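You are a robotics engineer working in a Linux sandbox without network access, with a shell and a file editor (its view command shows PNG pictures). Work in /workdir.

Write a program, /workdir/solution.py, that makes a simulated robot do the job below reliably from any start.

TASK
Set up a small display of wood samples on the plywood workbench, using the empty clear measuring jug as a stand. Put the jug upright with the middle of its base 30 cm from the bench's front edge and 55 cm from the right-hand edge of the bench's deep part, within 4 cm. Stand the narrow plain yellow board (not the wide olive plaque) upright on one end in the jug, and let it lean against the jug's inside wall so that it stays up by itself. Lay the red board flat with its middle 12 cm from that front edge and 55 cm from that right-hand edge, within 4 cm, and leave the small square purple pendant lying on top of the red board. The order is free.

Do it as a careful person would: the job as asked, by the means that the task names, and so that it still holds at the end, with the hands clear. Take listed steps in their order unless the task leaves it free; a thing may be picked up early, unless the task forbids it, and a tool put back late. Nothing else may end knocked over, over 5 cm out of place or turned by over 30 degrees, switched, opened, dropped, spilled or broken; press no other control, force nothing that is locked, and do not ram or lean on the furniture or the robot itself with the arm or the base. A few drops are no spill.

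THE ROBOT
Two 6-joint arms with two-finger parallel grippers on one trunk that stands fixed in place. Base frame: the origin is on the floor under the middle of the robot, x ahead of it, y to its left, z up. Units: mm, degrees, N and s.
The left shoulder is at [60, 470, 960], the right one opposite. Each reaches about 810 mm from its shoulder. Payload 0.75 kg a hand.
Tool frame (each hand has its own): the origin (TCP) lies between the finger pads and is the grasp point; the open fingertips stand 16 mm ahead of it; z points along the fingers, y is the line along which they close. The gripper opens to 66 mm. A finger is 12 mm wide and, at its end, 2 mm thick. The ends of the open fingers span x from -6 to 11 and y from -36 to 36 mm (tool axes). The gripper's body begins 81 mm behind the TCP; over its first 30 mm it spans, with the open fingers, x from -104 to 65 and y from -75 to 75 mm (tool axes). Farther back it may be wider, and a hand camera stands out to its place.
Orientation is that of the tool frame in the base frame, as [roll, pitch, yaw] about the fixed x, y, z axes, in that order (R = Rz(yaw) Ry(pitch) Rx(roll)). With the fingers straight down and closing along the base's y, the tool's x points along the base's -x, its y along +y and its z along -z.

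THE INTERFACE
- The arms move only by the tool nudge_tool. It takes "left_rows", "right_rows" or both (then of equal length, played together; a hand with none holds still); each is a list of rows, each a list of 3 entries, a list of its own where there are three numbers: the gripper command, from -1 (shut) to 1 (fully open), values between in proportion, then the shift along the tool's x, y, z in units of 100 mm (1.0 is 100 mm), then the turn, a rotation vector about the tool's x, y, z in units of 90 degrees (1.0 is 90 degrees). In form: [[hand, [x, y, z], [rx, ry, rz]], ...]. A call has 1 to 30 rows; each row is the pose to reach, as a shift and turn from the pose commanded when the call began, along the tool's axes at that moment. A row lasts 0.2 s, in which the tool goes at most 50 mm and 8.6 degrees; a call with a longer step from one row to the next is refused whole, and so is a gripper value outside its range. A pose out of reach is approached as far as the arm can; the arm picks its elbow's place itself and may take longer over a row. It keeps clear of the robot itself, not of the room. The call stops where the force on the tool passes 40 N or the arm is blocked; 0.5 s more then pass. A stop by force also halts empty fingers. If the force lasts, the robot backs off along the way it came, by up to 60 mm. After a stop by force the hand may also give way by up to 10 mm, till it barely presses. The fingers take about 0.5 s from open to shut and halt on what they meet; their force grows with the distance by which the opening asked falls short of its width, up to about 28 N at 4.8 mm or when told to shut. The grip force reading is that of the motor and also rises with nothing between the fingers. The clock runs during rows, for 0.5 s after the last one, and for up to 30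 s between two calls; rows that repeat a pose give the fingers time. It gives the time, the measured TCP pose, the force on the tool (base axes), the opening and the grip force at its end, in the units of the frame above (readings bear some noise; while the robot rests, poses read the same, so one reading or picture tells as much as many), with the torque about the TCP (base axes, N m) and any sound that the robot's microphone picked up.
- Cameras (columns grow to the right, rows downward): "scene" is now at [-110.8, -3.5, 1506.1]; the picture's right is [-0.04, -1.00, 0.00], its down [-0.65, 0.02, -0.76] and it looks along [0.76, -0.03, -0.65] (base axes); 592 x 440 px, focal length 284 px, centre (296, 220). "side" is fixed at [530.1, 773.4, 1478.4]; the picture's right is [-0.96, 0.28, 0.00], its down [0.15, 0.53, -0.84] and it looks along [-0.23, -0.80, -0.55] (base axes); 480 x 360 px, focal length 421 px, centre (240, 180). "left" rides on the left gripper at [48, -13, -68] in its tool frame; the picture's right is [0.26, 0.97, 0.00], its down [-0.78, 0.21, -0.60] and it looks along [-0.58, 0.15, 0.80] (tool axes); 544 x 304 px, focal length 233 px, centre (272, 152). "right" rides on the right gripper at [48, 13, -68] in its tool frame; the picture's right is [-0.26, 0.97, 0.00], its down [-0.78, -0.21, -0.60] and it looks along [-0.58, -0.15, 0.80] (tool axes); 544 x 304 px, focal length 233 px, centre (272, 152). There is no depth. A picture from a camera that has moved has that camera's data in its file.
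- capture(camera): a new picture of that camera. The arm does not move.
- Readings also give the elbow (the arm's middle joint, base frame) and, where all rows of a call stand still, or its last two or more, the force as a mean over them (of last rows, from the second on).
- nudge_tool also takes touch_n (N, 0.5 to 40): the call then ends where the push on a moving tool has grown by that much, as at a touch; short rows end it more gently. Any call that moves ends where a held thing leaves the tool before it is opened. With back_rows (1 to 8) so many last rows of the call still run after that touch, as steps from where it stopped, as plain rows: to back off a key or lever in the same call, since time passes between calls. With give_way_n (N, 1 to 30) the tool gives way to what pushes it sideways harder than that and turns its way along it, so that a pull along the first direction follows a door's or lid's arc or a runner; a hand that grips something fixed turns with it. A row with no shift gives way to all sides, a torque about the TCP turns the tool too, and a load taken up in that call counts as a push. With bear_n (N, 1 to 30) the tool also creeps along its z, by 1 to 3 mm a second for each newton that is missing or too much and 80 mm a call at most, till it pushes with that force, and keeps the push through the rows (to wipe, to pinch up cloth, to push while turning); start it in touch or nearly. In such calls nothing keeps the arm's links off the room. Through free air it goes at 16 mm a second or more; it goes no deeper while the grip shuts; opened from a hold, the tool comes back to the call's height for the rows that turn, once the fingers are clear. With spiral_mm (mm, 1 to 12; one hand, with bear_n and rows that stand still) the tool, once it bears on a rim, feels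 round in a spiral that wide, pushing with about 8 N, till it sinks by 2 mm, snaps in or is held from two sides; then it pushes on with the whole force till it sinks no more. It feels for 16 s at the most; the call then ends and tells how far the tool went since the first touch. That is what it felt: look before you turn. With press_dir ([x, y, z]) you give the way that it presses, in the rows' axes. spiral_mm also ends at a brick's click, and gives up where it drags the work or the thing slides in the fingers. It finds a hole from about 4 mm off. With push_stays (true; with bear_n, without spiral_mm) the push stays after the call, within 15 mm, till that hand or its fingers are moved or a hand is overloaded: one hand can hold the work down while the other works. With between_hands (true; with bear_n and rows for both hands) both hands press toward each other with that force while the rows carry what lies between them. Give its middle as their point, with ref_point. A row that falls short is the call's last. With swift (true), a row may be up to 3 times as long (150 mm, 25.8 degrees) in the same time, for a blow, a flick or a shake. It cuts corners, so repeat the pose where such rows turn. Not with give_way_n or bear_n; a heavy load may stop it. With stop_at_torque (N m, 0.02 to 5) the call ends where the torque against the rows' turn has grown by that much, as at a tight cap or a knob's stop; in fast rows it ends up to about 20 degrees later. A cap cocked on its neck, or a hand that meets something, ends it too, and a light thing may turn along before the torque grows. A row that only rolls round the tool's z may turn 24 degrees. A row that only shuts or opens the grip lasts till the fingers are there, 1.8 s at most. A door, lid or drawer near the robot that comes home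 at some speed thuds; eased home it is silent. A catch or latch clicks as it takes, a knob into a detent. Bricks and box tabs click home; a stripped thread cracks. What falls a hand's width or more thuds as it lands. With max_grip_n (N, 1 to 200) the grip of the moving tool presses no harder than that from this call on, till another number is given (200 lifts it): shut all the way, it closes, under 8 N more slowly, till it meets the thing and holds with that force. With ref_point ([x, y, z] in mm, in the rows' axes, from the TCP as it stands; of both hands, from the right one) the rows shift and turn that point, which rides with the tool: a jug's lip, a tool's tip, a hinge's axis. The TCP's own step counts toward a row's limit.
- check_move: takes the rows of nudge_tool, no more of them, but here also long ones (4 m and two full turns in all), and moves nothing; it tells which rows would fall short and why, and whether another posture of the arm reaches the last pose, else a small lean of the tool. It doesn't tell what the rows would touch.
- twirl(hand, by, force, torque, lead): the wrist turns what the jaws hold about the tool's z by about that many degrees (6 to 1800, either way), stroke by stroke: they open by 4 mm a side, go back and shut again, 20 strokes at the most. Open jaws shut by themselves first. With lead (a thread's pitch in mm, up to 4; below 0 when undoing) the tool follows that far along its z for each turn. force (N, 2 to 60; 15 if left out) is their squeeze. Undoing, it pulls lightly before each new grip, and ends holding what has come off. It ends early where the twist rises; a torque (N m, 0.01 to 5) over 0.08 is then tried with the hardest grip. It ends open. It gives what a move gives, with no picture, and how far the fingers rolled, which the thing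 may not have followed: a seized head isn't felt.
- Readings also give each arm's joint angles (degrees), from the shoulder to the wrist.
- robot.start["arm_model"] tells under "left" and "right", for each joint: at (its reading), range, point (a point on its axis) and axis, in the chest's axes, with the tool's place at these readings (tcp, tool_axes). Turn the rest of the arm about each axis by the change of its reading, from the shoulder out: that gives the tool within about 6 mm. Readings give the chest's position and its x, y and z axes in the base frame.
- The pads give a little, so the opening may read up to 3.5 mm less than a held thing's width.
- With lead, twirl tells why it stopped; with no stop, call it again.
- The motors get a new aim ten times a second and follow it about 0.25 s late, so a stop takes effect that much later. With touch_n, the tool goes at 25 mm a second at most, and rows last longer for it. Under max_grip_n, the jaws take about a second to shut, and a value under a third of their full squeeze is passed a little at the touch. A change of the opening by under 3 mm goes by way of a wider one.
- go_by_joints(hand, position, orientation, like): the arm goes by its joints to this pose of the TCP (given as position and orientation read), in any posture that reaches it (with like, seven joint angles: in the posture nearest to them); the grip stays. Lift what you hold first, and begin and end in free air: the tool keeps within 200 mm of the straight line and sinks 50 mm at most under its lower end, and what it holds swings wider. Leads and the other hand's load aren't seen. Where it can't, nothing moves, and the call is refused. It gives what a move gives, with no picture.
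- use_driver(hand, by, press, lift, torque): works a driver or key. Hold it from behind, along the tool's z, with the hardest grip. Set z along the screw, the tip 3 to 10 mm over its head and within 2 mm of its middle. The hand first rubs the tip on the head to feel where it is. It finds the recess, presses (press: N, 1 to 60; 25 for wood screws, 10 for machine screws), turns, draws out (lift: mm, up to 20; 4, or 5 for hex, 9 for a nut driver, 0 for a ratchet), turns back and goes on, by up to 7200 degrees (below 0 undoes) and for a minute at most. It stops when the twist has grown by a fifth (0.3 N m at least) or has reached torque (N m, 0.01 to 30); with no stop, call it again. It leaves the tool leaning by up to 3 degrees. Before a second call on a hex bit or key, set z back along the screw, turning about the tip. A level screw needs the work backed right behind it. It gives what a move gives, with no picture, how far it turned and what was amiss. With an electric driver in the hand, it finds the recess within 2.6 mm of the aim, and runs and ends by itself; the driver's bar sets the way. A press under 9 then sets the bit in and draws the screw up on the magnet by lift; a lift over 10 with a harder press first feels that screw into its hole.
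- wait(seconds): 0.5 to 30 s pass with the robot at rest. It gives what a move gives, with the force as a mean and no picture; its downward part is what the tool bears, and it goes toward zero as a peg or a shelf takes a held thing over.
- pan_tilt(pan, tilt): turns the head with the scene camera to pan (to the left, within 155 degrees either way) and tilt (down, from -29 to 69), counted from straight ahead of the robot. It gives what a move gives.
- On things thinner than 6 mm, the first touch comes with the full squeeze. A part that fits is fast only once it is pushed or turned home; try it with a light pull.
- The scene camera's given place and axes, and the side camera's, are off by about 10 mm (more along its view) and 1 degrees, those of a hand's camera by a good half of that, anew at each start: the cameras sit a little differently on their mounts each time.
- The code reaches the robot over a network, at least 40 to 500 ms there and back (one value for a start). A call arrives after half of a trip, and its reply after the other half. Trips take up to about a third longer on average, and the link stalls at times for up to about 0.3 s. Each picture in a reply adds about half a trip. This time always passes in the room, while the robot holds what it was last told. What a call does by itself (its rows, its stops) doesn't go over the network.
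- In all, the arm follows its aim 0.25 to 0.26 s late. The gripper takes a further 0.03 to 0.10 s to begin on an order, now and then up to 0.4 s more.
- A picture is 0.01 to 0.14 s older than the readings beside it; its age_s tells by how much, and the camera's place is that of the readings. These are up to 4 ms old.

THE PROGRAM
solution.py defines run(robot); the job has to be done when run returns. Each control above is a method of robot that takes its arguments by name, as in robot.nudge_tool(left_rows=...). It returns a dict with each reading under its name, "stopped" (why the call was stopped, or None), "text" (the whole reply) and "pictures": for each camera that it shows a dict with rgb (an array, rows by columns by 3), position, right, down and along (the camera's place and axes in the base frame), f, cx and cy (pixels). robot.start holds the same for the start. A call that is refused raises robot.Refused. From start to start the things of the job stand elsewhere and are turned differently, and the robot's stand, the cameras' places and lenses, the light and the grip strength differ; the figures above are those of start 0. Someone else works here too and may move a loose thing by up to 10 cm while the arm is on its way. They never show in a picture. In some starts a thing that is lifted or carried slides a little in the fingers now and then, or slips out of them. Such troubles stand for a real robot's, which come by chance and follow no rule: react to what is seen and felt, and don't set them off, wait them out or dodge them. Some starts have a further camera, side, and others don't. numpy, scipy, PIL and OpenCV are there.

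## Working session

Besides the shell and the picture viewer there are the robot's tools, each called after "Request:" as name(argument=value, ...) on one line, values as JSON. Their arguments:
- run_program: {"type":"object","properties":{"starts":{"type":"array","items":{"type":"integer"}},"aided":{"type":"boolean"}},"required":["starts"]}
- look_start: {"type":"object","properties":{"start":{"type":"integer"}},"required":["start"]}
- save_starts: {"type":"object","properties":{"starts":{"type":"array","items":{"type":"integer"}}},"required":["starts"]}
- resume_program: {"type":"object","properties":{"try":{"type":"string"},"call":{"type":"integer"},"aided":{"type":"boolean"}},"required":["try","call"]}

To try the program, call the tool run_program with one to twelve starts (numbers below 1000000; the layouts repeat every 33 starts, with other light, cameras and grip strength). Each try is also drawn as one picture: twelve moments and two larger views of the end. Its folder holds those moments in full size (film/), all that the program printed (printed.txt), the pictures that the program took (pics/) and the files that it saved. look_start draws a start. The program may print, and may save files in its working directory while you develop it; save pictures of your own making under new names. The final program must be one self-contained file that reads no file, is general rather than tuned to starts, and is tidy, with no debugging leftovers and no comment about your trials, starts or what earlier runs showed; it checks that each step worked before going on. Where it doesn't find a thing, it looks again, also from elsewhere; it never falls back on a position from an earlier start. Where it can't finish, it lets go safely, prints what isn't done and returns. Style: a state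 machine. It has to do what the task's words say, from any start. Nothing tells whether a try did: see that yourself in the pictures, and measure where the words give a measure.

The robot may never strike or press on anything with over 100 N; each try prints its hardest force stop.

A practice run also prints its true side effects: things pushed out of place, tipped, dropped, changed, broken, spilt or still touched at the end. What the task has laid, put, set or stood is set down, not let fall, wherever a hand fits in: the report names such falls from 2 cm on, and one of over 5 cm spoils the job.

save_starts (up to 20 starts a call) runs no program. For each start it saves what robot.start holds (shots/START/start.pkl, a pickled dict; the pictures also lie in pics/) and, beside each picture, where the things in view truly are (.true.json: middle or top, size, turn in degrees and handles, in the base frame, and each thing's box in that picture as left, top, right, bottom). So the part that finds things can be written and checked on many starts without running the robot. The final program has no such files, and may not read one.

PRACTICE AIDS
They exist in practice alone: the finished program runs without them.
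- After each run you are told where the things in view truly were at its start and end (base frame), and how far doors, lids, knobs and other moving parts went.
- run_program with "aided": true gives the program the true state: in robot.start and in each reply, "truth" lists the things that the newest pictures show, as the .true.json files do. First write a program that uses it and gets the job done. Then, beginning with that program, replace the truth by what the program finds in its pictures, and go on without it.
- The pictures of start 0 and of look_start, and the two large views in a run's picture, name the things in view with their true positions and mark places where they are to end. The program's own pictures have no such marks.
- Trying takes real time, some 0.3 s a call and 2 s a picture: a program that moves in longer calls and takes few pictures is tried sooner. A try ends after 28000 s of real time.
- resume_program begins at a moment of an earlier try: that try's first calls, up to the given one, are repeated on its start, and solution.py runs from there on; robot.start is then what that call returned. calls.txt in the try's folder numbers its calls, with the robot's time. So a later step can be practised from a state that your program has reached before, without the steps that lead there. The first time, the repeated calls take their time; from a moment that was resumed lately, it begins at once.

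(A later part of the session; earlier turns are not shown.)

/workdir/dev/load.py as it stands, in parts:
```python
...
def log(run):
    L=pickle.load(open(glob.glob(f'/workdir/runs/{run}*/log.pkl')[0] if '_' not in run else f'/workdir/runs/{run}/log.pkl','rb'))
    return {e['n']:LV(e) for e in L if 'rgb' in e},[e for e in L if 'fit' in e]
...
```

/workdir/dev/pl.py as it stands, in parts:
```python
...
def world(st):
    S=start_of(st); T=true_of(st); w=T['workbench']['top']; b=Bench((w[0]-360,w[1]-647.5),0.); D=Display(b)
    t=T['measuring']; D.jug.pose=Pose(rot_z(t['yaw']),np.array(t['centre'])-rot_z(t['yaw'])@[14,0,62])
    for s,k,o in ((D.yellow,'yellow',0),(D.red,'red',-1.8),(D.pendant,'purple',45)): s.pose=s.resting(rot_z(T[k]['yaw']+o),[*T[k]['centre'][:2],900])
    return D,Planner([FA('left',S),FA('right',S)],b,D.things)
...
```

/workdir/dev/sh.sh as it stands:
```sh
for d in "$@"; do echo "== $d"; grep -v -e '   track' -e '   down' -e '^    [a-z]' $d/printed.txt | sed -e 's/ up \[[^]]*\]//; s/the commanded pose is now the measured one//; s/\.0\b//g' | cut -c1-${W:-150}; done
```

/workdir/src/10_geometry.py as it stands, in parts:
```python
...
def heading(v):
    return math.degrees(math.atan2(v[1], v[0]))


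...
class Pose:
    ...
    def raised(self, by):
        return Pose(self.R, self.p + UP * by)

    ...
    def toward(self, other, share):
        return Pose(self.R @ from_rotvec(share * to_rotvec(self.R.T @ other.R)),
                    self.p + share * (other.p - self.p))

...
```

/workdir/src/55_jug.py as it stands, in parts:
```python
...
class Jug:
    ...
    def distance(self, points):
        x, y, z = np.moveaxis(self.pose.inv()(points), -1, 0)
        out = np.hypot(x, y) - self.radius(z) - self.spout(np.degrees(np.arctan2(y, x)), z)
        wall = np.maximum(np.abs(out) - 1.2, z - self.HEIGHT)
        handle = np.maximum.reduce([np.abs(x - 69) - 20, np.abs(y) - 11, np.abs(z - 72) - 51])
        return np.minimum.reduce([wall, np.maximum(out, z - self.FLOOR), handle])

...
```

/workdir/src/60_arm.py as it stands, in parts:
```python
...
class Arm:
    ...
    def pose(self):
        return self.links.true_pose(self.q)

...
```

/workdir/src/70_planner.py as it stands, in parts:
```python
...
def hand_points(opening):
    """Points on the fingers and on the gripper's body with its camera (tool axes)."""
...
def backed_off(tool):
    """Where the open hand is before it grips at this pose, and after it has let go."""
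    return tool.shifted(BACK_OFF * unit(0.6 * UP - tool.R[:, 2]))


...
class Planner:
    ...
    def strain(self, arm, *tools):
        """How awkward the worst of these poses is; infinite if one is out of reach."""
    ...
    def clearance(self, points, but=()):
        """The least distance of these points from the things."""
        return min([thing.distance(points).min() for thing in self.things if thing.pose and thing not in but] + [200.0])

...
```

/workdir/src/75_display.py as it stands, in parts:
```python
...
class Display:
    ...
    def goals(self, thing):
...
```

```bash
cd /workdir && cat src/40_calibration.py dev/rec.py dev/load.py dev/t5.py dev/t2.py dev/pl.py
```

```text
# ---------------------------------------------------------------- calibration on the bench's grain

class Calibration:
    """Finds the errors of joints and camera mounts at which all pictures agree about the bench top's grain."""

    CELL = 1.5                          # mm a pixel in the plan views
    HEIGHT_SPREAD = 1.5

    def __init__(self, views, bench):
        self.views, self.bench = views, bench
        self.eyes = list({id(view.eye): view.eye for view in views}.values())
        self.arms = [eye.links for eye in self.eyes if eye.links]
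        self.grid = bench.grid(self.CELL, inset=15, depth=640, length=1100)
        self.grain = [self.bare_wood(view) for view in views]

    @staticmethod
    def bare_wood(view):
        """The picture's log brightness and the mask of plain, not overexposed bench top."""
        r, g, b = np.moveaxis(blur(view.smooth, 1.0), -1, 0)
        warm, pale, lit = np.log(r / g), np.log(g / b), (r > 70) & (g < 250)
        wood = lit & (r > 100) & (r > b)
        lit &= (np.abs(warm - np.median(warm[wood])) < 0.13) & (np.abs(pale - np.median(pale[wood])) < 0.2)
        lit = cv2.morphologyEx(lit.astype(np.uint8), cv2.MORPH_CLOSE, np.ones((7, 7)))
        return np.log(view.rgb.mean(2, dtype=np.float32) + 3), cv2.erode(lit, np.ones((7, 7)), borderValue=0)

    def plan_view(self, index, sigma):
        """The grain seen from above at one scale, its mask, and the mm that a pixel covers."""
        camera, (grey, mask) = self.views[index].camera(), self.grain[index]
        pixels = camera.project(self.grid).astype(np.float32)
        coarseness = ((self.grid - camera.pose.p) ** 2).sum(-1) / (camera.pose.p[2] - self.bench.z) / camera.f
        grey = cv2.remap(grey, pixels, None, cv2.INTER_LINEAR)
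        mask = cv2.remap(mask, pixels, None, cv2.INTER_NEAREST) * (coarseness < 3.2 * sigma) * (camera.depth(self.grid) > 20)
        mask = mask.astype(np.float32)
        fine, wide = (blur(grey * mask, s) / (blur(mask, s) + 1e-4) for s in (sigma, 3.5 * sigma))
        return (fine - wide) * mask, mask, coarseness

    def match(self, sigma, half, reach, with_head):
        """Patches found in two pictures: both pictures' numbers and pixels, and each match's weight matrix."""
        used = [i for i, view in enumerate(self.views) if with_head or view.eye.links]
        plans = {i: self.plan_view(i, sigma) for i in used}
        cover = {i: cv2.blur(plans[i][1], (2 * half + 1,) * 2) for i in used}
        cameras = {i: self.views[i].camera() for i in used}
        padded = {i: np.pad(plans[i][0], reach) for i in used}
        origin, axes = self.grid[0, 0], np.array([self.grid[1, 0], self.grid[0, 1]]) - self.grid[0, 0]
        matches = []
        for row in range(half, self.grid.shape[0] - half, int(1.3 * half)):
            for column in range(half, self.grid.shape[1] - half, int(1.3 * half)):
                whole = [i for i in used if cover[i][row, column] > 0.92]
                if not whole:
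                    continue
                first = min(whole, key=lambda i: plans[i][2][row, column])
                patch = plans[first][0][row - half:row + half + 1, column - half:column + half + 1]
                for other in used:
                    if other == first or cover[other][row, column] < 0.75:
                        continue
                    area = padded[other][row - half:row + half + 2 * reach + 1, column - half:column + half + 2 * reach + 1]
                    found = self.peak(cv2.matchTemplate(area, patch, cv2.TM_CCOEFF_NORMED))
                    if found:
                        there = origin + (np.array([row, column]) + found[0] - reach) @ axes
                        matches.append((first, other, cameras[first].project(self.grid[row, column]),
                                        cameras[other].project(there), found[1] @ axes[:, :2] / self.CELL ** 2))
        return [np.array(column) for column in zip(*matches)]

    @staticmethod
    def peak(scores):
        """A clear peak's place and how sharply it is fixed along its two main directions."""
        i, j = np.unravel_index(scores.argmax(), scores.shape)
        top = scores[i, j]
        if top < 0.6 or not (0 < i < len(scores) - 1 and 0 < j < len(scores) - 1):
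            return None
        near = scores[i - 1:i + 2, j - 1:j + 2]
        slope = np.array([near[2, 1] - near[0, 1], near[1, 2] - near[1, 0]]) / 2
        mixed = (near[0, 2] + near[2, 0] - near[0, 0] - near[2, 2]) / 4
        curve = np.array([[2 * top - near[0, 1] - near[2, 1], mixed], [mixed, 2 * top - near[1, 0] - near[1, 2]]])
        values, vectors = np.linalg.eigh(curve)
        if values[0] < 1e-3:
            return None
        sharpness = np.minimum(np.sqrt(4 * values / (1.05 - top)), 3.0)
        return np.array([i, j]) + np.clip(np.linalg.solve(curve, slope), -1, 1), sharpness[:, None] * vectors.T

    def disagreement(self, matches):
        """Each match's weighted gap on the bench, and its slopes by each camera's shift and turn and by the height."""
        gap, by_height = np.zeros((2, len(matches[0]), 3))
        by_pose = np.zeros((len(gap), 3, len(self.views), 6))
        for index, view in enumerate(self.views):
            camera = view.camera()
            for numbers, pixels, sign in ((matches[0], matches[2], 1), (matches[1], matches[3], -1)):
                mine = numbers == index
                ray = camera.on_level(pixels[mine], self.bench.z) - camera.pose.p
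                slant = ray / ray[:, 2:]
                by_shift = np.eye(3) - slant[:, :, None] * UP
                by_turn = np.radians(np.cross(ray[:, None], by_shift))
                gap[mine] += sign * (camera.pose.p + ray)
                by_height[mine] += sign * slant
                by_pose[mine, :, index] = sign * np.concatenate([by_shift, by_turn], -1)
        weight = matches[4]
        return (np.einsum("nij,nj->ni", weight, gap[:, :2]),
                (weight @ by_pose[:, :2].reshape(len(gap), 2, -1)).reshape(2 * len(gap), -1),
                np.einsum("nij,nj->ni", weight, by_height[:, :2]).ravel())

    def adjust(self, matches, tolerances):
        """Reweighted Gauss-Newton steps on all errors, one for each tolerance."""
        parts = self.arms + self.eyes + self.views
        spread = np.concatenate([part.spread for part in parts] + [[self.HEIGHT_SPREAD]])
        ends = np.cumsum([len(part.errors) for part in parts])

        def assume(x):
            for part, errors in zip(parts, np.split(x, ends)):
                part.errors = errors
            self.bench.z = BENCH_HEIGHT + x[-1]
            return ([view.camera().pose for view in self.views],
                    np.concatenate([np.clip(eye.finger_misfit(), -2, 2) / 0.7 for eye in self.eyes if eye.links]))

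        def small_move(before, after):
            turn = after.R @ before.R.T
            return np.r_[after.p - before.p, np.degrees([turn[2, 1], turn[0, 2], turn[1, 0]])]

        x = np.concatenate([part.errors for part in parts] + [[self.bench.z - BENCH_HEIGHT]])
        poses, fingers = assume(x)
        trials = [assume(x + 0.01 * step) for step in np.eye(len(x))]
        pose_slope = np.array([np.concatenate(list(map(small_move, poses, trial[0]))) for trial in trials]).T / 0.01
        finger_slope = np.array([trial[1] - fingers for trial in trials]).T / 0.01
        for tolerance in tolerances:
            fingers = assume(x)[1]
            gap, by_pose, by_height = self.disagreement(matches)
            slope = by_pose @ pose_slope
            slope[:, -1] = by_height
            weighted = slope.T * np.repeat(1 / (1 + (gap ** 2).sum(1) / tolerance ** 2), 2)
            x = x - np.linalg.solve(weighted @ slope + finger_slope.T @ finger_slope + np.diag(spread ** -2.0),
                                    weighted @ gap.ravel() + finger_slope.T @ fingers + x / spread ** 2)
        assume(x)

    def run(self):
        """Calibrate, coarsely first; tell whether each hand's pictures now agree with the others."""
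        rough = self.match(1.6, 20, 32, with_head=False)
        if not rough:
            return False
        self.adjust(rough, (20, 14, 10, 7, 5, 4, 3, 2, 2, 2))
        for reach, tolerances in ((50, (30, 20, 12, 8, 5, 3, 2, 2)), (10, (3, 2, 2))):
            coarse = self.match(2.4, 26, reach, with_head=True)
            if not coarse:
                return False
            self.adjust(coarse, tolerances)
        in_head = np.array([not view.eye.links for view in self.views])
        of_head = in_head[coarse[0]] | in_head[coarse[1]]
        fine = self.match(1.0, 16, 6, with_head=False)
        if not fine:
            return False
        matches = [np.concatenate([a, b[of_head]]) for a, b in zip(fine, coarse)]
        self.adjust(matches, (3, 2, 1, 1, 1))
        good = np.linalg.norm(self.disagreement(matches)[0], axis=1) < 1.0
        counts = [(good & ((matches[0] == i) | (matches[1] == i))).sum() for i in range(len(self.views))]
        return all(sum(n >= 15 for n, view in zip(counts, self.views) if view.eye is eye) >= 4
                   for eye in self.eyes if eye.links)

# ======== development recorder
import pickle as _pk, time as _tm, traceback as _tb
np.set_printoptions(precision=1,suppress=True,linewidth=220)
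_LOG=[]; _ST={'job':None,'truth':{},'n':0,'lk':0}
def _ps(p):
    if p is None: return 'None'
    return f'{p.p} yaw {heading(p.R[:,0]):.0f} up {np.round(p.R[2],2).tolist()}'
def _wrap(cls,name,after=None,before=None):
    f=getattr(cls,name)
    def g(self,*a,**k):
        if before: before(self,*a,**k)
        r=f(self,*a,**k)
        if after: after(r,self,*a,**k)
        return r
    g.__name__=name; setattr(cls,name,g)
class _Rob:
    def __init__(s,r): s._r=r; s.start=r.start; s.Refused=r.Refused
    def __getattr__(s,n):
        f=getattr(s._r,n)
        def g(**k):
            r=f(**k); _ST['n']+=1
            if r.get('truth'): _ST['truth'].update({t['name'].split()[0]:dict(t,n=_ST['n']) for t in r['truth']})
            if r.get('stopped'):
                a=_ST['job'].arm
                print('   STOP',_ST['n'],r['stopped'],a and r[a.name+'_joint angles'])
            if 'sound' in r.get('text','').lower() or 'thud' in r.get('text',''): print('   SOUND',_ST['n'],[l for l in r['text'].splitlines() if 'sound' in l.lower() or 'thud' in l])
            return r
        return g
def _state(name):
    def b(j):
        if VERB or name in('choose','recover'): print(f'[{_ST["n"]} t{j.rig.readings["time"]:.0f}] {name}',j.thing.name if j.thing and name in('choose','recover') else '')
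    return b
for _n in ('choose','grip','lift','carry','lower','touch_down','release','recover','take_stock'): _wrap(Job,_n,before=_state(_n))
def _view(v,self,*a):
    j=_ST['job']; v.n=_ST['n']
    if j.display: _LOG.append(dict(n=v.n,view=v,truth=dict(_ST['truth']),poses={t.name:t.pose for t in j.display.things},hold=j.hold,load=j.arm and j.arm.load and j.arm.load.name,bench=j.bench))
_wrap(Arm,'look',after=_view); _wrap(Rig,'look',after=_view)
_K={'jug':'measuring','yellow board':'yellow','red board':'red','pendant':'purple'}
def _tr(th):
    t=_ST['truth'].get(_K[th.name])
    if not t: return ''
    c=t["centre"]
    if th.name=='jug': c=(np.array(c)-rot_z(t['yaw'])@[14,0,62]).round().tolist()
    return f'TRUE{"" if _ST["n"]-t["n"]<2 else "(old)"} {c} yaw {t["yaw"]} tilt {t["tilt"]}'
def _lk(r,th,views,pose): _ST['lk']=r; th.lk=r
_wrap(Slab,'likeness',after=_lk); _wrap(Jug,'likeness',after=_lk)
def _tk(r,j,th,view):
    if VERB>1 or r[1]<.55 or r[0].gap(th.pose)[0]>8 or (VERB and view.eye.links): print('   track',th.name,view.n,'hand' if view.eye.links else 'head',f'{r[1]:.2f} shift {r[0].gap(th.pose)[0]:.0f} hid {view.hidden_share(th.pose(th.skin)):.2f}',_ps(r[0]),_tr(th))
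_wrap(Job,'track',after=_tk)
def _fd(r,d,th,views,near=None): _ST['fd']=r[1]
_wrap(Display,'find',after=_fd)
_wrap(Job,'search',after=lambda r,j,th:(VERB or _ST['fd']<.75) and print('   search',th.name,f'{_ST["fd"]:.2f}',_ps(th.pose),_tr(th)))
_wrap(Job,'examine',after=lambda r,j,th:(VERB or _ST['fd']<.75) and print('   examine',_ST['n'],j.arm.name,f'{_ST["fd"]:.2f}',_ps(th.pose),_tr(th)))
_oc=Job.confirm
def _cf(j,th,tol):
    b=th.pose
    try: _oc(j,th,tol)
    except Setback: print('   confirm FAIL',_ST['n'],f'{_ST["lk"]:.2f}',_ps(th.pose),_tr(th)); raise
    if VERB or _ST['lk']<.75: print('   confirm',_ST['n'],f'{_ST["lk"]:.2f} shift {b.gap(th.pose)[0]:.1f}',_ps(th.pose),_tr(th))
Job.confirm=_cf
_wrap(Job,'choose',after=lambda r,j:r.__name__=='approach' and print('   plan',j.thing.name,j.arm.name,'hold',j.plan.grasp.hold.p,j.plan.grasp.hold.R[:,2].round(2).tolist(),'goal',_ps(j.plan.goal.pose)))
_wrap(Job,'keep_watch',after=lambda r,j:r and print('   watch: moved',_ST['n'],[t.name for t in r]))
def _sh(r,j):
    d=j.plan.grasp.hold.inv()@j.hold
    if VERB or max(j.plan.grasp.hold.gap(j.hold))>7 or (_ST['lk']<.7 and j.thing.name!='jug'): print('   hold',_ST['n'],f'{_ST["lk"]:.2f} w {j.arm.opening}',d.p,to_rotvec(d.R),'est',_ps(j.arm.pose@j.hold.inv()),_tr(j.thing))
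_wrap(Job,'see_hold',after=_sh)
def _td(r,j): print('   down',_ST['n'],(j.arm.pose.p-(j.goal.pose@j.hold).p),j.rig.readings[j.arm.name+'_force'])
_wrap(Job,'touch_down',after=_td)
def _gs(r,j,tool,*a,**k):
    if VERB>1: print('   straight',j.arm.pose.p-tool.p,to_rotvec(j.arm.pose.R@tool.R.T),j.rig.readings[j.arm.name+'_force'])
_wrap(Job,'go_straight',after=_gs)
def run(robot):
    j=_ST['job']=Job(_Rob(robot))
    try: j.run()
    except Exception: print(_tb.format_exc())
    finally:
        print('END calls',_ST['n'],'t',j.rig.readings['time'],'setbacks',j.setbacks,'cpu',round(_tm.process_time()))
        if j.display:
            for th in j.display.things: print('   ',th.name,_ps(th.pose),_tr(th))
        P=lambda p:None if p is None else (p.R,p.p)
        out=[]
        for e in _LOG:
            v=e['view']; E=v.eye; c=v.camera()
            out.append(dict(n=e['n'],rgb=v.rgb,cam=P(c.pose),f=c.f,centre=c.centre,hand=E.links is not None,in_tool=P(E.in_tool().pose) if E.links else None,opening=v.opening,wood=E.wood,truth=e['truth'],poses={k:P(p) for k,p in e['poses'].items()},hold=P(e['hold']),load=e['load'],bench=(e['bench'].corner,e['bench'].turn,e['bench'].z)))
        _pk.dump(out,open('log.pkl','wb'))
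import glob,pickle,json,sys,time
sys.path.insert(0,'/workdir')
from tools_mont import mont
for f in sorted(glob.glob('/workdir/src/[0-9]*.py')): exec(compile(open(f).read(),f,'exec'))
np.set_printoptions(precision=2,suppress=True,linewidth=200)
def true_of(st):
    T={}
    for f in glob.glob(f'/workdir/shots/{st}/pics/*.true.json'):
        for t in json.load(open(f))['things']: T[t['name'].split()[0]]=t
    return T
def start_of(st): return pickle.load(open(f'/workdir/shots/{st}/start.pkl','rb'))
def read_tool(r,h): return Pose(Rotation.from_euler('xyz',r[h+'_orientation'],degrees=True).as_matrix(),r[h+'_position'])
def cal(st):
    views,b,T=pickle.load(open(f'/workdir/dev/cal/{st}.pkl','rb'))
    for v in views: v.smooth=blur(v.rgb.astype(np.float32),.7)+2
    for e in {v.eye for v in views}: e.wood=b.colour([v for v in views if v.eye is e])
    return views,b,[{t['name'].split()[0]:t for t in tt} for tt in T]
STS=[0,1,2,3,4,5,7,8,10,12,14,16,18,19]
class LV(View):
    """a view rebuilt from log.pkl"""
    def __init__(s,e):
        s.e=e; s.n=e['n']; s.rgb=e['rgb']; s.opening=e['opening']; s.size=np.array(s.rgb.shape[1::-1]); s.smooth=blur(s.rgb.astype(np.float32),.7)+2
        E=Eye.__new__(Eye); E.f=e['f']; E.centre=e['centre']; E.links=e['hand'] or None; E.errors=np.zeros(6); E.wood=e['wood']
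        if e['hand']: E.mount=Pose(*e['in_tool'])
        s.eye=E; s.cam=Camera(Pose(*e['cam']),e['f'],e['centre'])
        s.poses={k:p and Pose(*p) for k,p in e['poses'].items()}; s.hold=e['hold'] and Pose(*e['hold']); s.truth=e['truth']
        s.tool=s.cam.pose@E.mount.inv() if e['hand'] else None
        s.bench=Bench(*e['bench'][:2]); s.bench.z=e['bench'][2]
    def camera(s): return s.cam
def log(run):
    L=pickle.load(open(glob.glob(f'/workdir/runs/{run}*/log.pkl')[0] if '_' not in run else f'/workdir/runs/{run}/log.pkl','rb'))
    return {e['n']:LV(e) for e in L if 'rgb' in e},[e for e in L if 'fit' in e]
def draw(v,items,scale=2):
    im=cv2.resize(np.ascontiguousarray(v.rgb),None,fx=scale,fy=scale,interpolation=cv2.INTER_CUBIC)
    for pts,col in items:
        for p in (v.camera().project(pts)+.5)*scale: 
            if abs(p).max()<1e4: cv2.circle(im,(int(p[0]),int(p[1])),1,col,-1)
    cv2.putText(im,str(getattr(v,'n','')),(5,22),0,.7,(0,255,255),2)
    return im
def sheet(ims,cols,out):
    h=max(i.shape[0] for i in ims); w=max(i.shape[1] for i in ims); rows=-(-len(ims)//cols); S=np.zeros((h*rows,w*cols,3),np.uint8)
    for k,i in enumerate(ims): S[k//cols*h:k//cols*h+i.shape[0],k%cols*w:k%cols*w+i.shape[1]]=i
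    cv2.imwrite(out,S[...,::-1])
def jugpts(J,p): return [(p(J.parts[k][0]),c) for k,c in ((0,(0,255,0)),(1,(0,255,255)),(3,(255,0,255)),(4,(0,0,255)))]
def true_jug(t): return Pose(rot_z(t['yaw']),np.array(t['centre'])-rot_z(t['yaw'])@[14,0,62])
__name__='x'
exec(open('dev/pl.py').read())
D,P=world(9)
V,_=log('015_start9'); v=V[257]; vh=V[256]
for t in D.things: t.pose=v.poses[t.name]
arm=P.arms[1]; T=D.yellow; hold=v.hold; print(hold.p,hold.R, vh.tool.p, T.pose.p)
start=P.posture(arm,vh.tool); print(start)
opts=[]
for g in D.goals(T):
    tool=g.pose@hold
    s=P.strain(arm,tool,tool.raised(g.drop),backed_off(tool))
    if s<1e9:
        ab=tool.raised(g.drop)
        print(round(heading(g.pose.R[:,0])),round(s,1),round(P.crowding(tool,66,T,g.pose,g.drop),1),P.posture(arm,ab).round(),bool(P.line(arm,ab,tool)),bool(P.route(arm,start,P.posture(arm,ab),66,T,hold)),P.passable(arm,T,hold,66,start,g))
__name__='x'
exec(open('dev/pl.py').read())
for st in map(int,sys.argv[1:]): play(*world(st),st)
exec(open('dev/load.py').read())
class FA:
    def __init__(s,h,S): s.name=h; s.links=Linkage(S['arm_model'][h],np.array([0,0,960.])); s.opening=66; s.load=None; s.eye=Eye(S['pictures'][h],s.links,read_tool(S,h))
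def world(st):
    S=start_of(st); T=true_of(st); w=T['workbench']['top']; b=Bench((w[0]-360,w[1]-647.5),0.); D=Display(b)
    t=T['measuring']; D.jug.pose=Pose(rot_z(t['yaw']),np.array(t['centre'])-rot_z(t['yaw'])@[14,0,62])
    for s,k,o in ((D.yellow,'yellow',0),(D.red,'red',-1.8),(D.pendant,'purple',45)): s.pose=s.resting(rot_z(T[k]['yaw']+o),[*T[k]['centre'][:2],900])
    return D,Planner([FA('left',S),FA('right',S)],b,D.things)
tilt=lambda T:round(math.degrees(math.acos(min(1,-T.R[2,2]))))
class FJ(Job):
    def __init__(s,D,P): s.display,s.planner,s.bench=D,P,D.bench; s.arm=None; s.tries=Counter()
    def examine(s,t): pass
    def use(s,a): s.arm=a
def play(D,P,tag):
    J=FJ(D,P); n=0
    for th in D.things:
        for k in range(5):
            if D.is_done(th): break
            t=time.time(); J.thing=th
            try: J.choose()
            except Setback as e: print(tag,th.name,'NONE',round(time.time()-t,1)); break
            p=J.plan; T=J.thing; a,b=T.pose@p.grasp.hold,p.goal.pose@p.grasp.hold; arm=p.arm
            ok=[P.route(arm,HOME,P.posture(arm,backed_off(a))) is not None]
            
            T.pose=p.goal.pose; ok.append(P.route(arm,P.posture(arm,backed_off(b)),HOME) is not None)
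            print(tag,T.name[:3],arm.name[0],p.grasp.hold.p.round(),'tilt',tilt(a),tilt(b),P.posture(arm,a).round().astype(int)[1:5],P.posture(arm,b).round().astype(int)[1:5],'to',T.pose.p[:2].round(),round(heading(p.goal.pose.R[:,0])),'' if D.is_done(T) else 'RELAY','' if all(ok) else ok,round(time.time()-t,1),flush=True)
        if not D.is_done(th): print(tag,th.name,'NOT DONE'); th.pose=D.goals(th)[7].pose
if __name__=='__main__':
  for st in range(int(sys.argv[1]),20,2): play(*world(st),st)
```

```bash
cd /workdir && cat > dev/t6.py <<'E'
__name__='x'
exec(open('dev/pl.py').read())
D,P=world(9)
V,_=log('015_start9'); v=V[257]; vh=V[256]
for t in D.things: t.pose=v.poses[t.name]
arm=P.arms[1]; T=D.yellow; hold=v.hold; print(hold.p,hold.R, vh.tool.p, T.pose.p)
f,b=hand_points(66)
print('self',T.distance((T.pose@hold)(b)).min(), b[T.distance((T.pose@hold)(b)).argmin()])
for g in D.goals(T)[:72]:
    tool=g.pose@hold
    s=P.strain(arm,tool,tool.raised(g.drop),backed_off(tool))
    if s<1e9:
        stops=[tool, tool.toward(backed_off(tool), 0.4), backed_off(tool), tool.raised(g.drop / 4), tool.raised(g.drop)]
        print(round(heading(g.pose.R[:,0])),round(s,1),'z',round(tool(b)[:,2].min()-900),'fing',[round(P.clearance(s_(f),[T]),1) for s_ in stops],'body',[round(P.clearance(s_(b),[T]),1) for s_ in stops])
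E
python dev/t6.py; bash dev/sh.sh runs/015_start9
```

```text
[-61.8   -2.61   9.16] [[ 0.98  0.01  0.21]
 [ 0.   -1.    0.01]
 [ 0.21 -0.01 -0.98]] [ 356.68 -146.78  941.89] [ 354.72 -210.91  909.31]
self 64.54336803831973 [-67.79  75.   -81.  ]
177 8.2 z 111 fing [np.float64(4.5), np.float64(22.4), np.float64(49.3), np.float64(39.5), np.float64(144.5)] body [np.float64(2.5), np.float64(17.8), np.float64(43.7), np.float64(21.6), np.float64(126.6)]
-173 3.3 z 111 fing [np.float64(4.5), np.float64(22.4), np.float64(49.3), np.float64(39.5), np.float64(144.5)] body [np.float64(2.5), np.float64(17.8), np.float64(43.7), np.float64(21.6), np.float64(126.6)]
-163 1.8 z 111 fing [np.float64(4.5), np.float64(22.4), np.float64(49.3), np.float64(39.5), np.float64(144.5)] body [np.float64(2.5), np.float64(17.8), np.float64(43.7), np.float64(21.6), np.float64(126.6)]
-143 2.1 z 111 fing [np.float64(4.5), np.float64(22.4), np.float64(49.3), np.float64(39.5), np.float64(144.5)] body [np.float64(0.4), np.float64(14.2), np.float64(33.4), np.float64(21.6), np.float64(126.6)]
-133 2.6 z 111 fing [np.float64(4.5), np.float64(22.4), np.float64(49.3), np.float64(39.5), np.float64(144.5)] body [np.float64(-8.2), np.float64(6.5), np.float64(33.4), np.float64(21.6), np.float64(126.6)]
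-123 5.7 z 111 fing [np.float64(4.5), np.float64(22.4), np.float64(49.3), np.float64(39.5), np.float64(144.5)] body [np.float64(-9.0), np.float64(6.5), np.float64(33.4), np.float64(21.6), np.float64(126.6)]
3 1.5 z 72 fing [np.float64(3.1), np.float64(16.6), np.float64(36.5), np.float64(30.5), np.float64(125.3)] body [np.float64(51.7), np.float64(71.4), np.float64(98.9), np.float64(48.5), np.float64(87.7)]
13 0.7 z 72 fing [np.float64(3.1), np.float64(16.6), np.float64(36.5), np.float64(30.5), np.float64(125.3)] body [np.float64(51.7), np.float64(71.4), np.float64(100.0), np.float64(48.5), np.float64(87.7)]
23 0.8 z 72 fing [np.float64(3.1), np.float64(16.6), np.float64(36.5), np.float64(30.5), np.float64(125.3)] body [np.float64(51.7), np.float64(71.4), np.float64(100.8), np.float64(48.5), np.float64(87.7)]
33 1.0 z 72 fing [np.float64(3.1), np.float64(16.6), np.float64(36.5), np.float64(30.5), np.float64(125.3)] body [np.float64(51.7), np.float64(71.4), np.float64(100.8), np.float64(48.5), np.float64(87.7)]
73 1.1 z 72 fing [np.float64(-2.8), np.float64(11.2), np.float64(29.8), np.float64(23.9), np.float64(125.3)] body [np.float64(13.2), np.float64(30.9), np.float64(51.1), np.float64(13.2), np.float64(87.7)]
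83 0.9 z 72 fing [np.float64(-2.5), np.float64(10.9), np.float64(31.1), np.float64(25.9), np.float64(125.3)] body [np.float64(11.4), np.float64(26.3), np.float64(50.8), np.float64(11.4), np.float64(87.7)]
93 0.7 z 72 fing [np.float64(3.1), np.float64(11.5), np.float64(31.1), np.float64(25.9), np.float64(125.3)] body [np.float64(10.5), np.float64(26.9), np.float64(54.0), np.float64(10.5), np.float64(87.7)]
103 0.7 z 72 fing [np.float64(3.1), np.float64(16.6), np.float64(29.6), np.float64(24.3), np.float64(125.3)] body [np.float64(10.2), np.float64(30.6), np.float64(61.4), np.float64(10.2), np.float64(87.7)]
113 6.0 z 72 fing [np.float64(3.1), np.float64(12.6), np.float64(32.9), np.float64(27.2), np.float64(125.3)] body [np.float64(10.0), np.float64(27.3), np.float64(56.2), np.float64(10.0), np.float64(87.7)]
== runs/015_start9
[80 t212] choose jug
   plan jug right hold [ 82.8   0.  102.5] [-0.81, 0, -0.59] goal [529.8 -42.8 899.8] yaw -90
[123 t298] choose yellow board
   plan yellow board right hold [-63.   -2.3   8.5] [-0, -0, -1] goal [512.9 -41.4 984.3] yaw 13
lift: the jug is no longer where it was
[142 t324] recover yellow board
   watch: moved 146 ['jug']
[169 t365] choose jug
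   plan jug right hold [ 82.8   0.  102.5] [-0.81, 0, -0.59] goal [529.8 -42.8 899.8] yaw -90
[211 t431] choose yellow board
   plan yellow board right hold [-58.1  -2.2  10.2] [0.21, 0.01, -0.98] goal [530.9 -62.2 984.3] yaw 103
lift: the yellow board is not in the fingers (they are 0 mm apart)
[228 t470] recover yellow board
   watch: moved 235 ['yellow board']
[235 t486] choose yellow board
   plan yellow board right hold [-64.   -2.3   8.6] [0.21, 0.01, -0.98] goal [513.  -43.9 984.3] yaw 13
carry: the yellow board cannot be set down as it is held
[257 t522] recover yellow board
[280 t553] choose yellow board
   plan yellow board right hold [-64.7  -2.3   8.1] [0.37, 0.01, -0.93] goal [527.8 -61.9 984.3] yaw 93
[337 t638] choose red board
   plan red board right hold [ 1.9 -2.3 11.7] [0.21, 0.01, -0.98] goal [349.9 -39.6 907.8] yaw 89
   STOP 359 stopped in row 13 (right hand): the held thing left the tool;  [22.2, 9.5, 0, 89.7, 6.8, 71.8, -48.7]
carry: the right arm stopped in row 13 (right hand): the held thing left the tool; 
[360 t679] recover red board
   watch: moved 366 ['red board']
[366 t688] choose red board
   plan red board right hold [-4.  -2.6 10.1] [0.21, 0.01, -0.98] goal [349.9 -39.6 907.8] yaw 89
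   watch: moved 389 ['yellow board']
   watch: moved 414 ['yellow board']
[414 t782] choose yellow board
[421 t805] choose pendant
   plan pendant left hold [-0.   4.7 13.6] [0, -0.37, -0.93] goal [352.  -38.6 919.8] yaw 15
The display is set up.
END calls 468 t 886.8 setbacks 4 cpu 158
```

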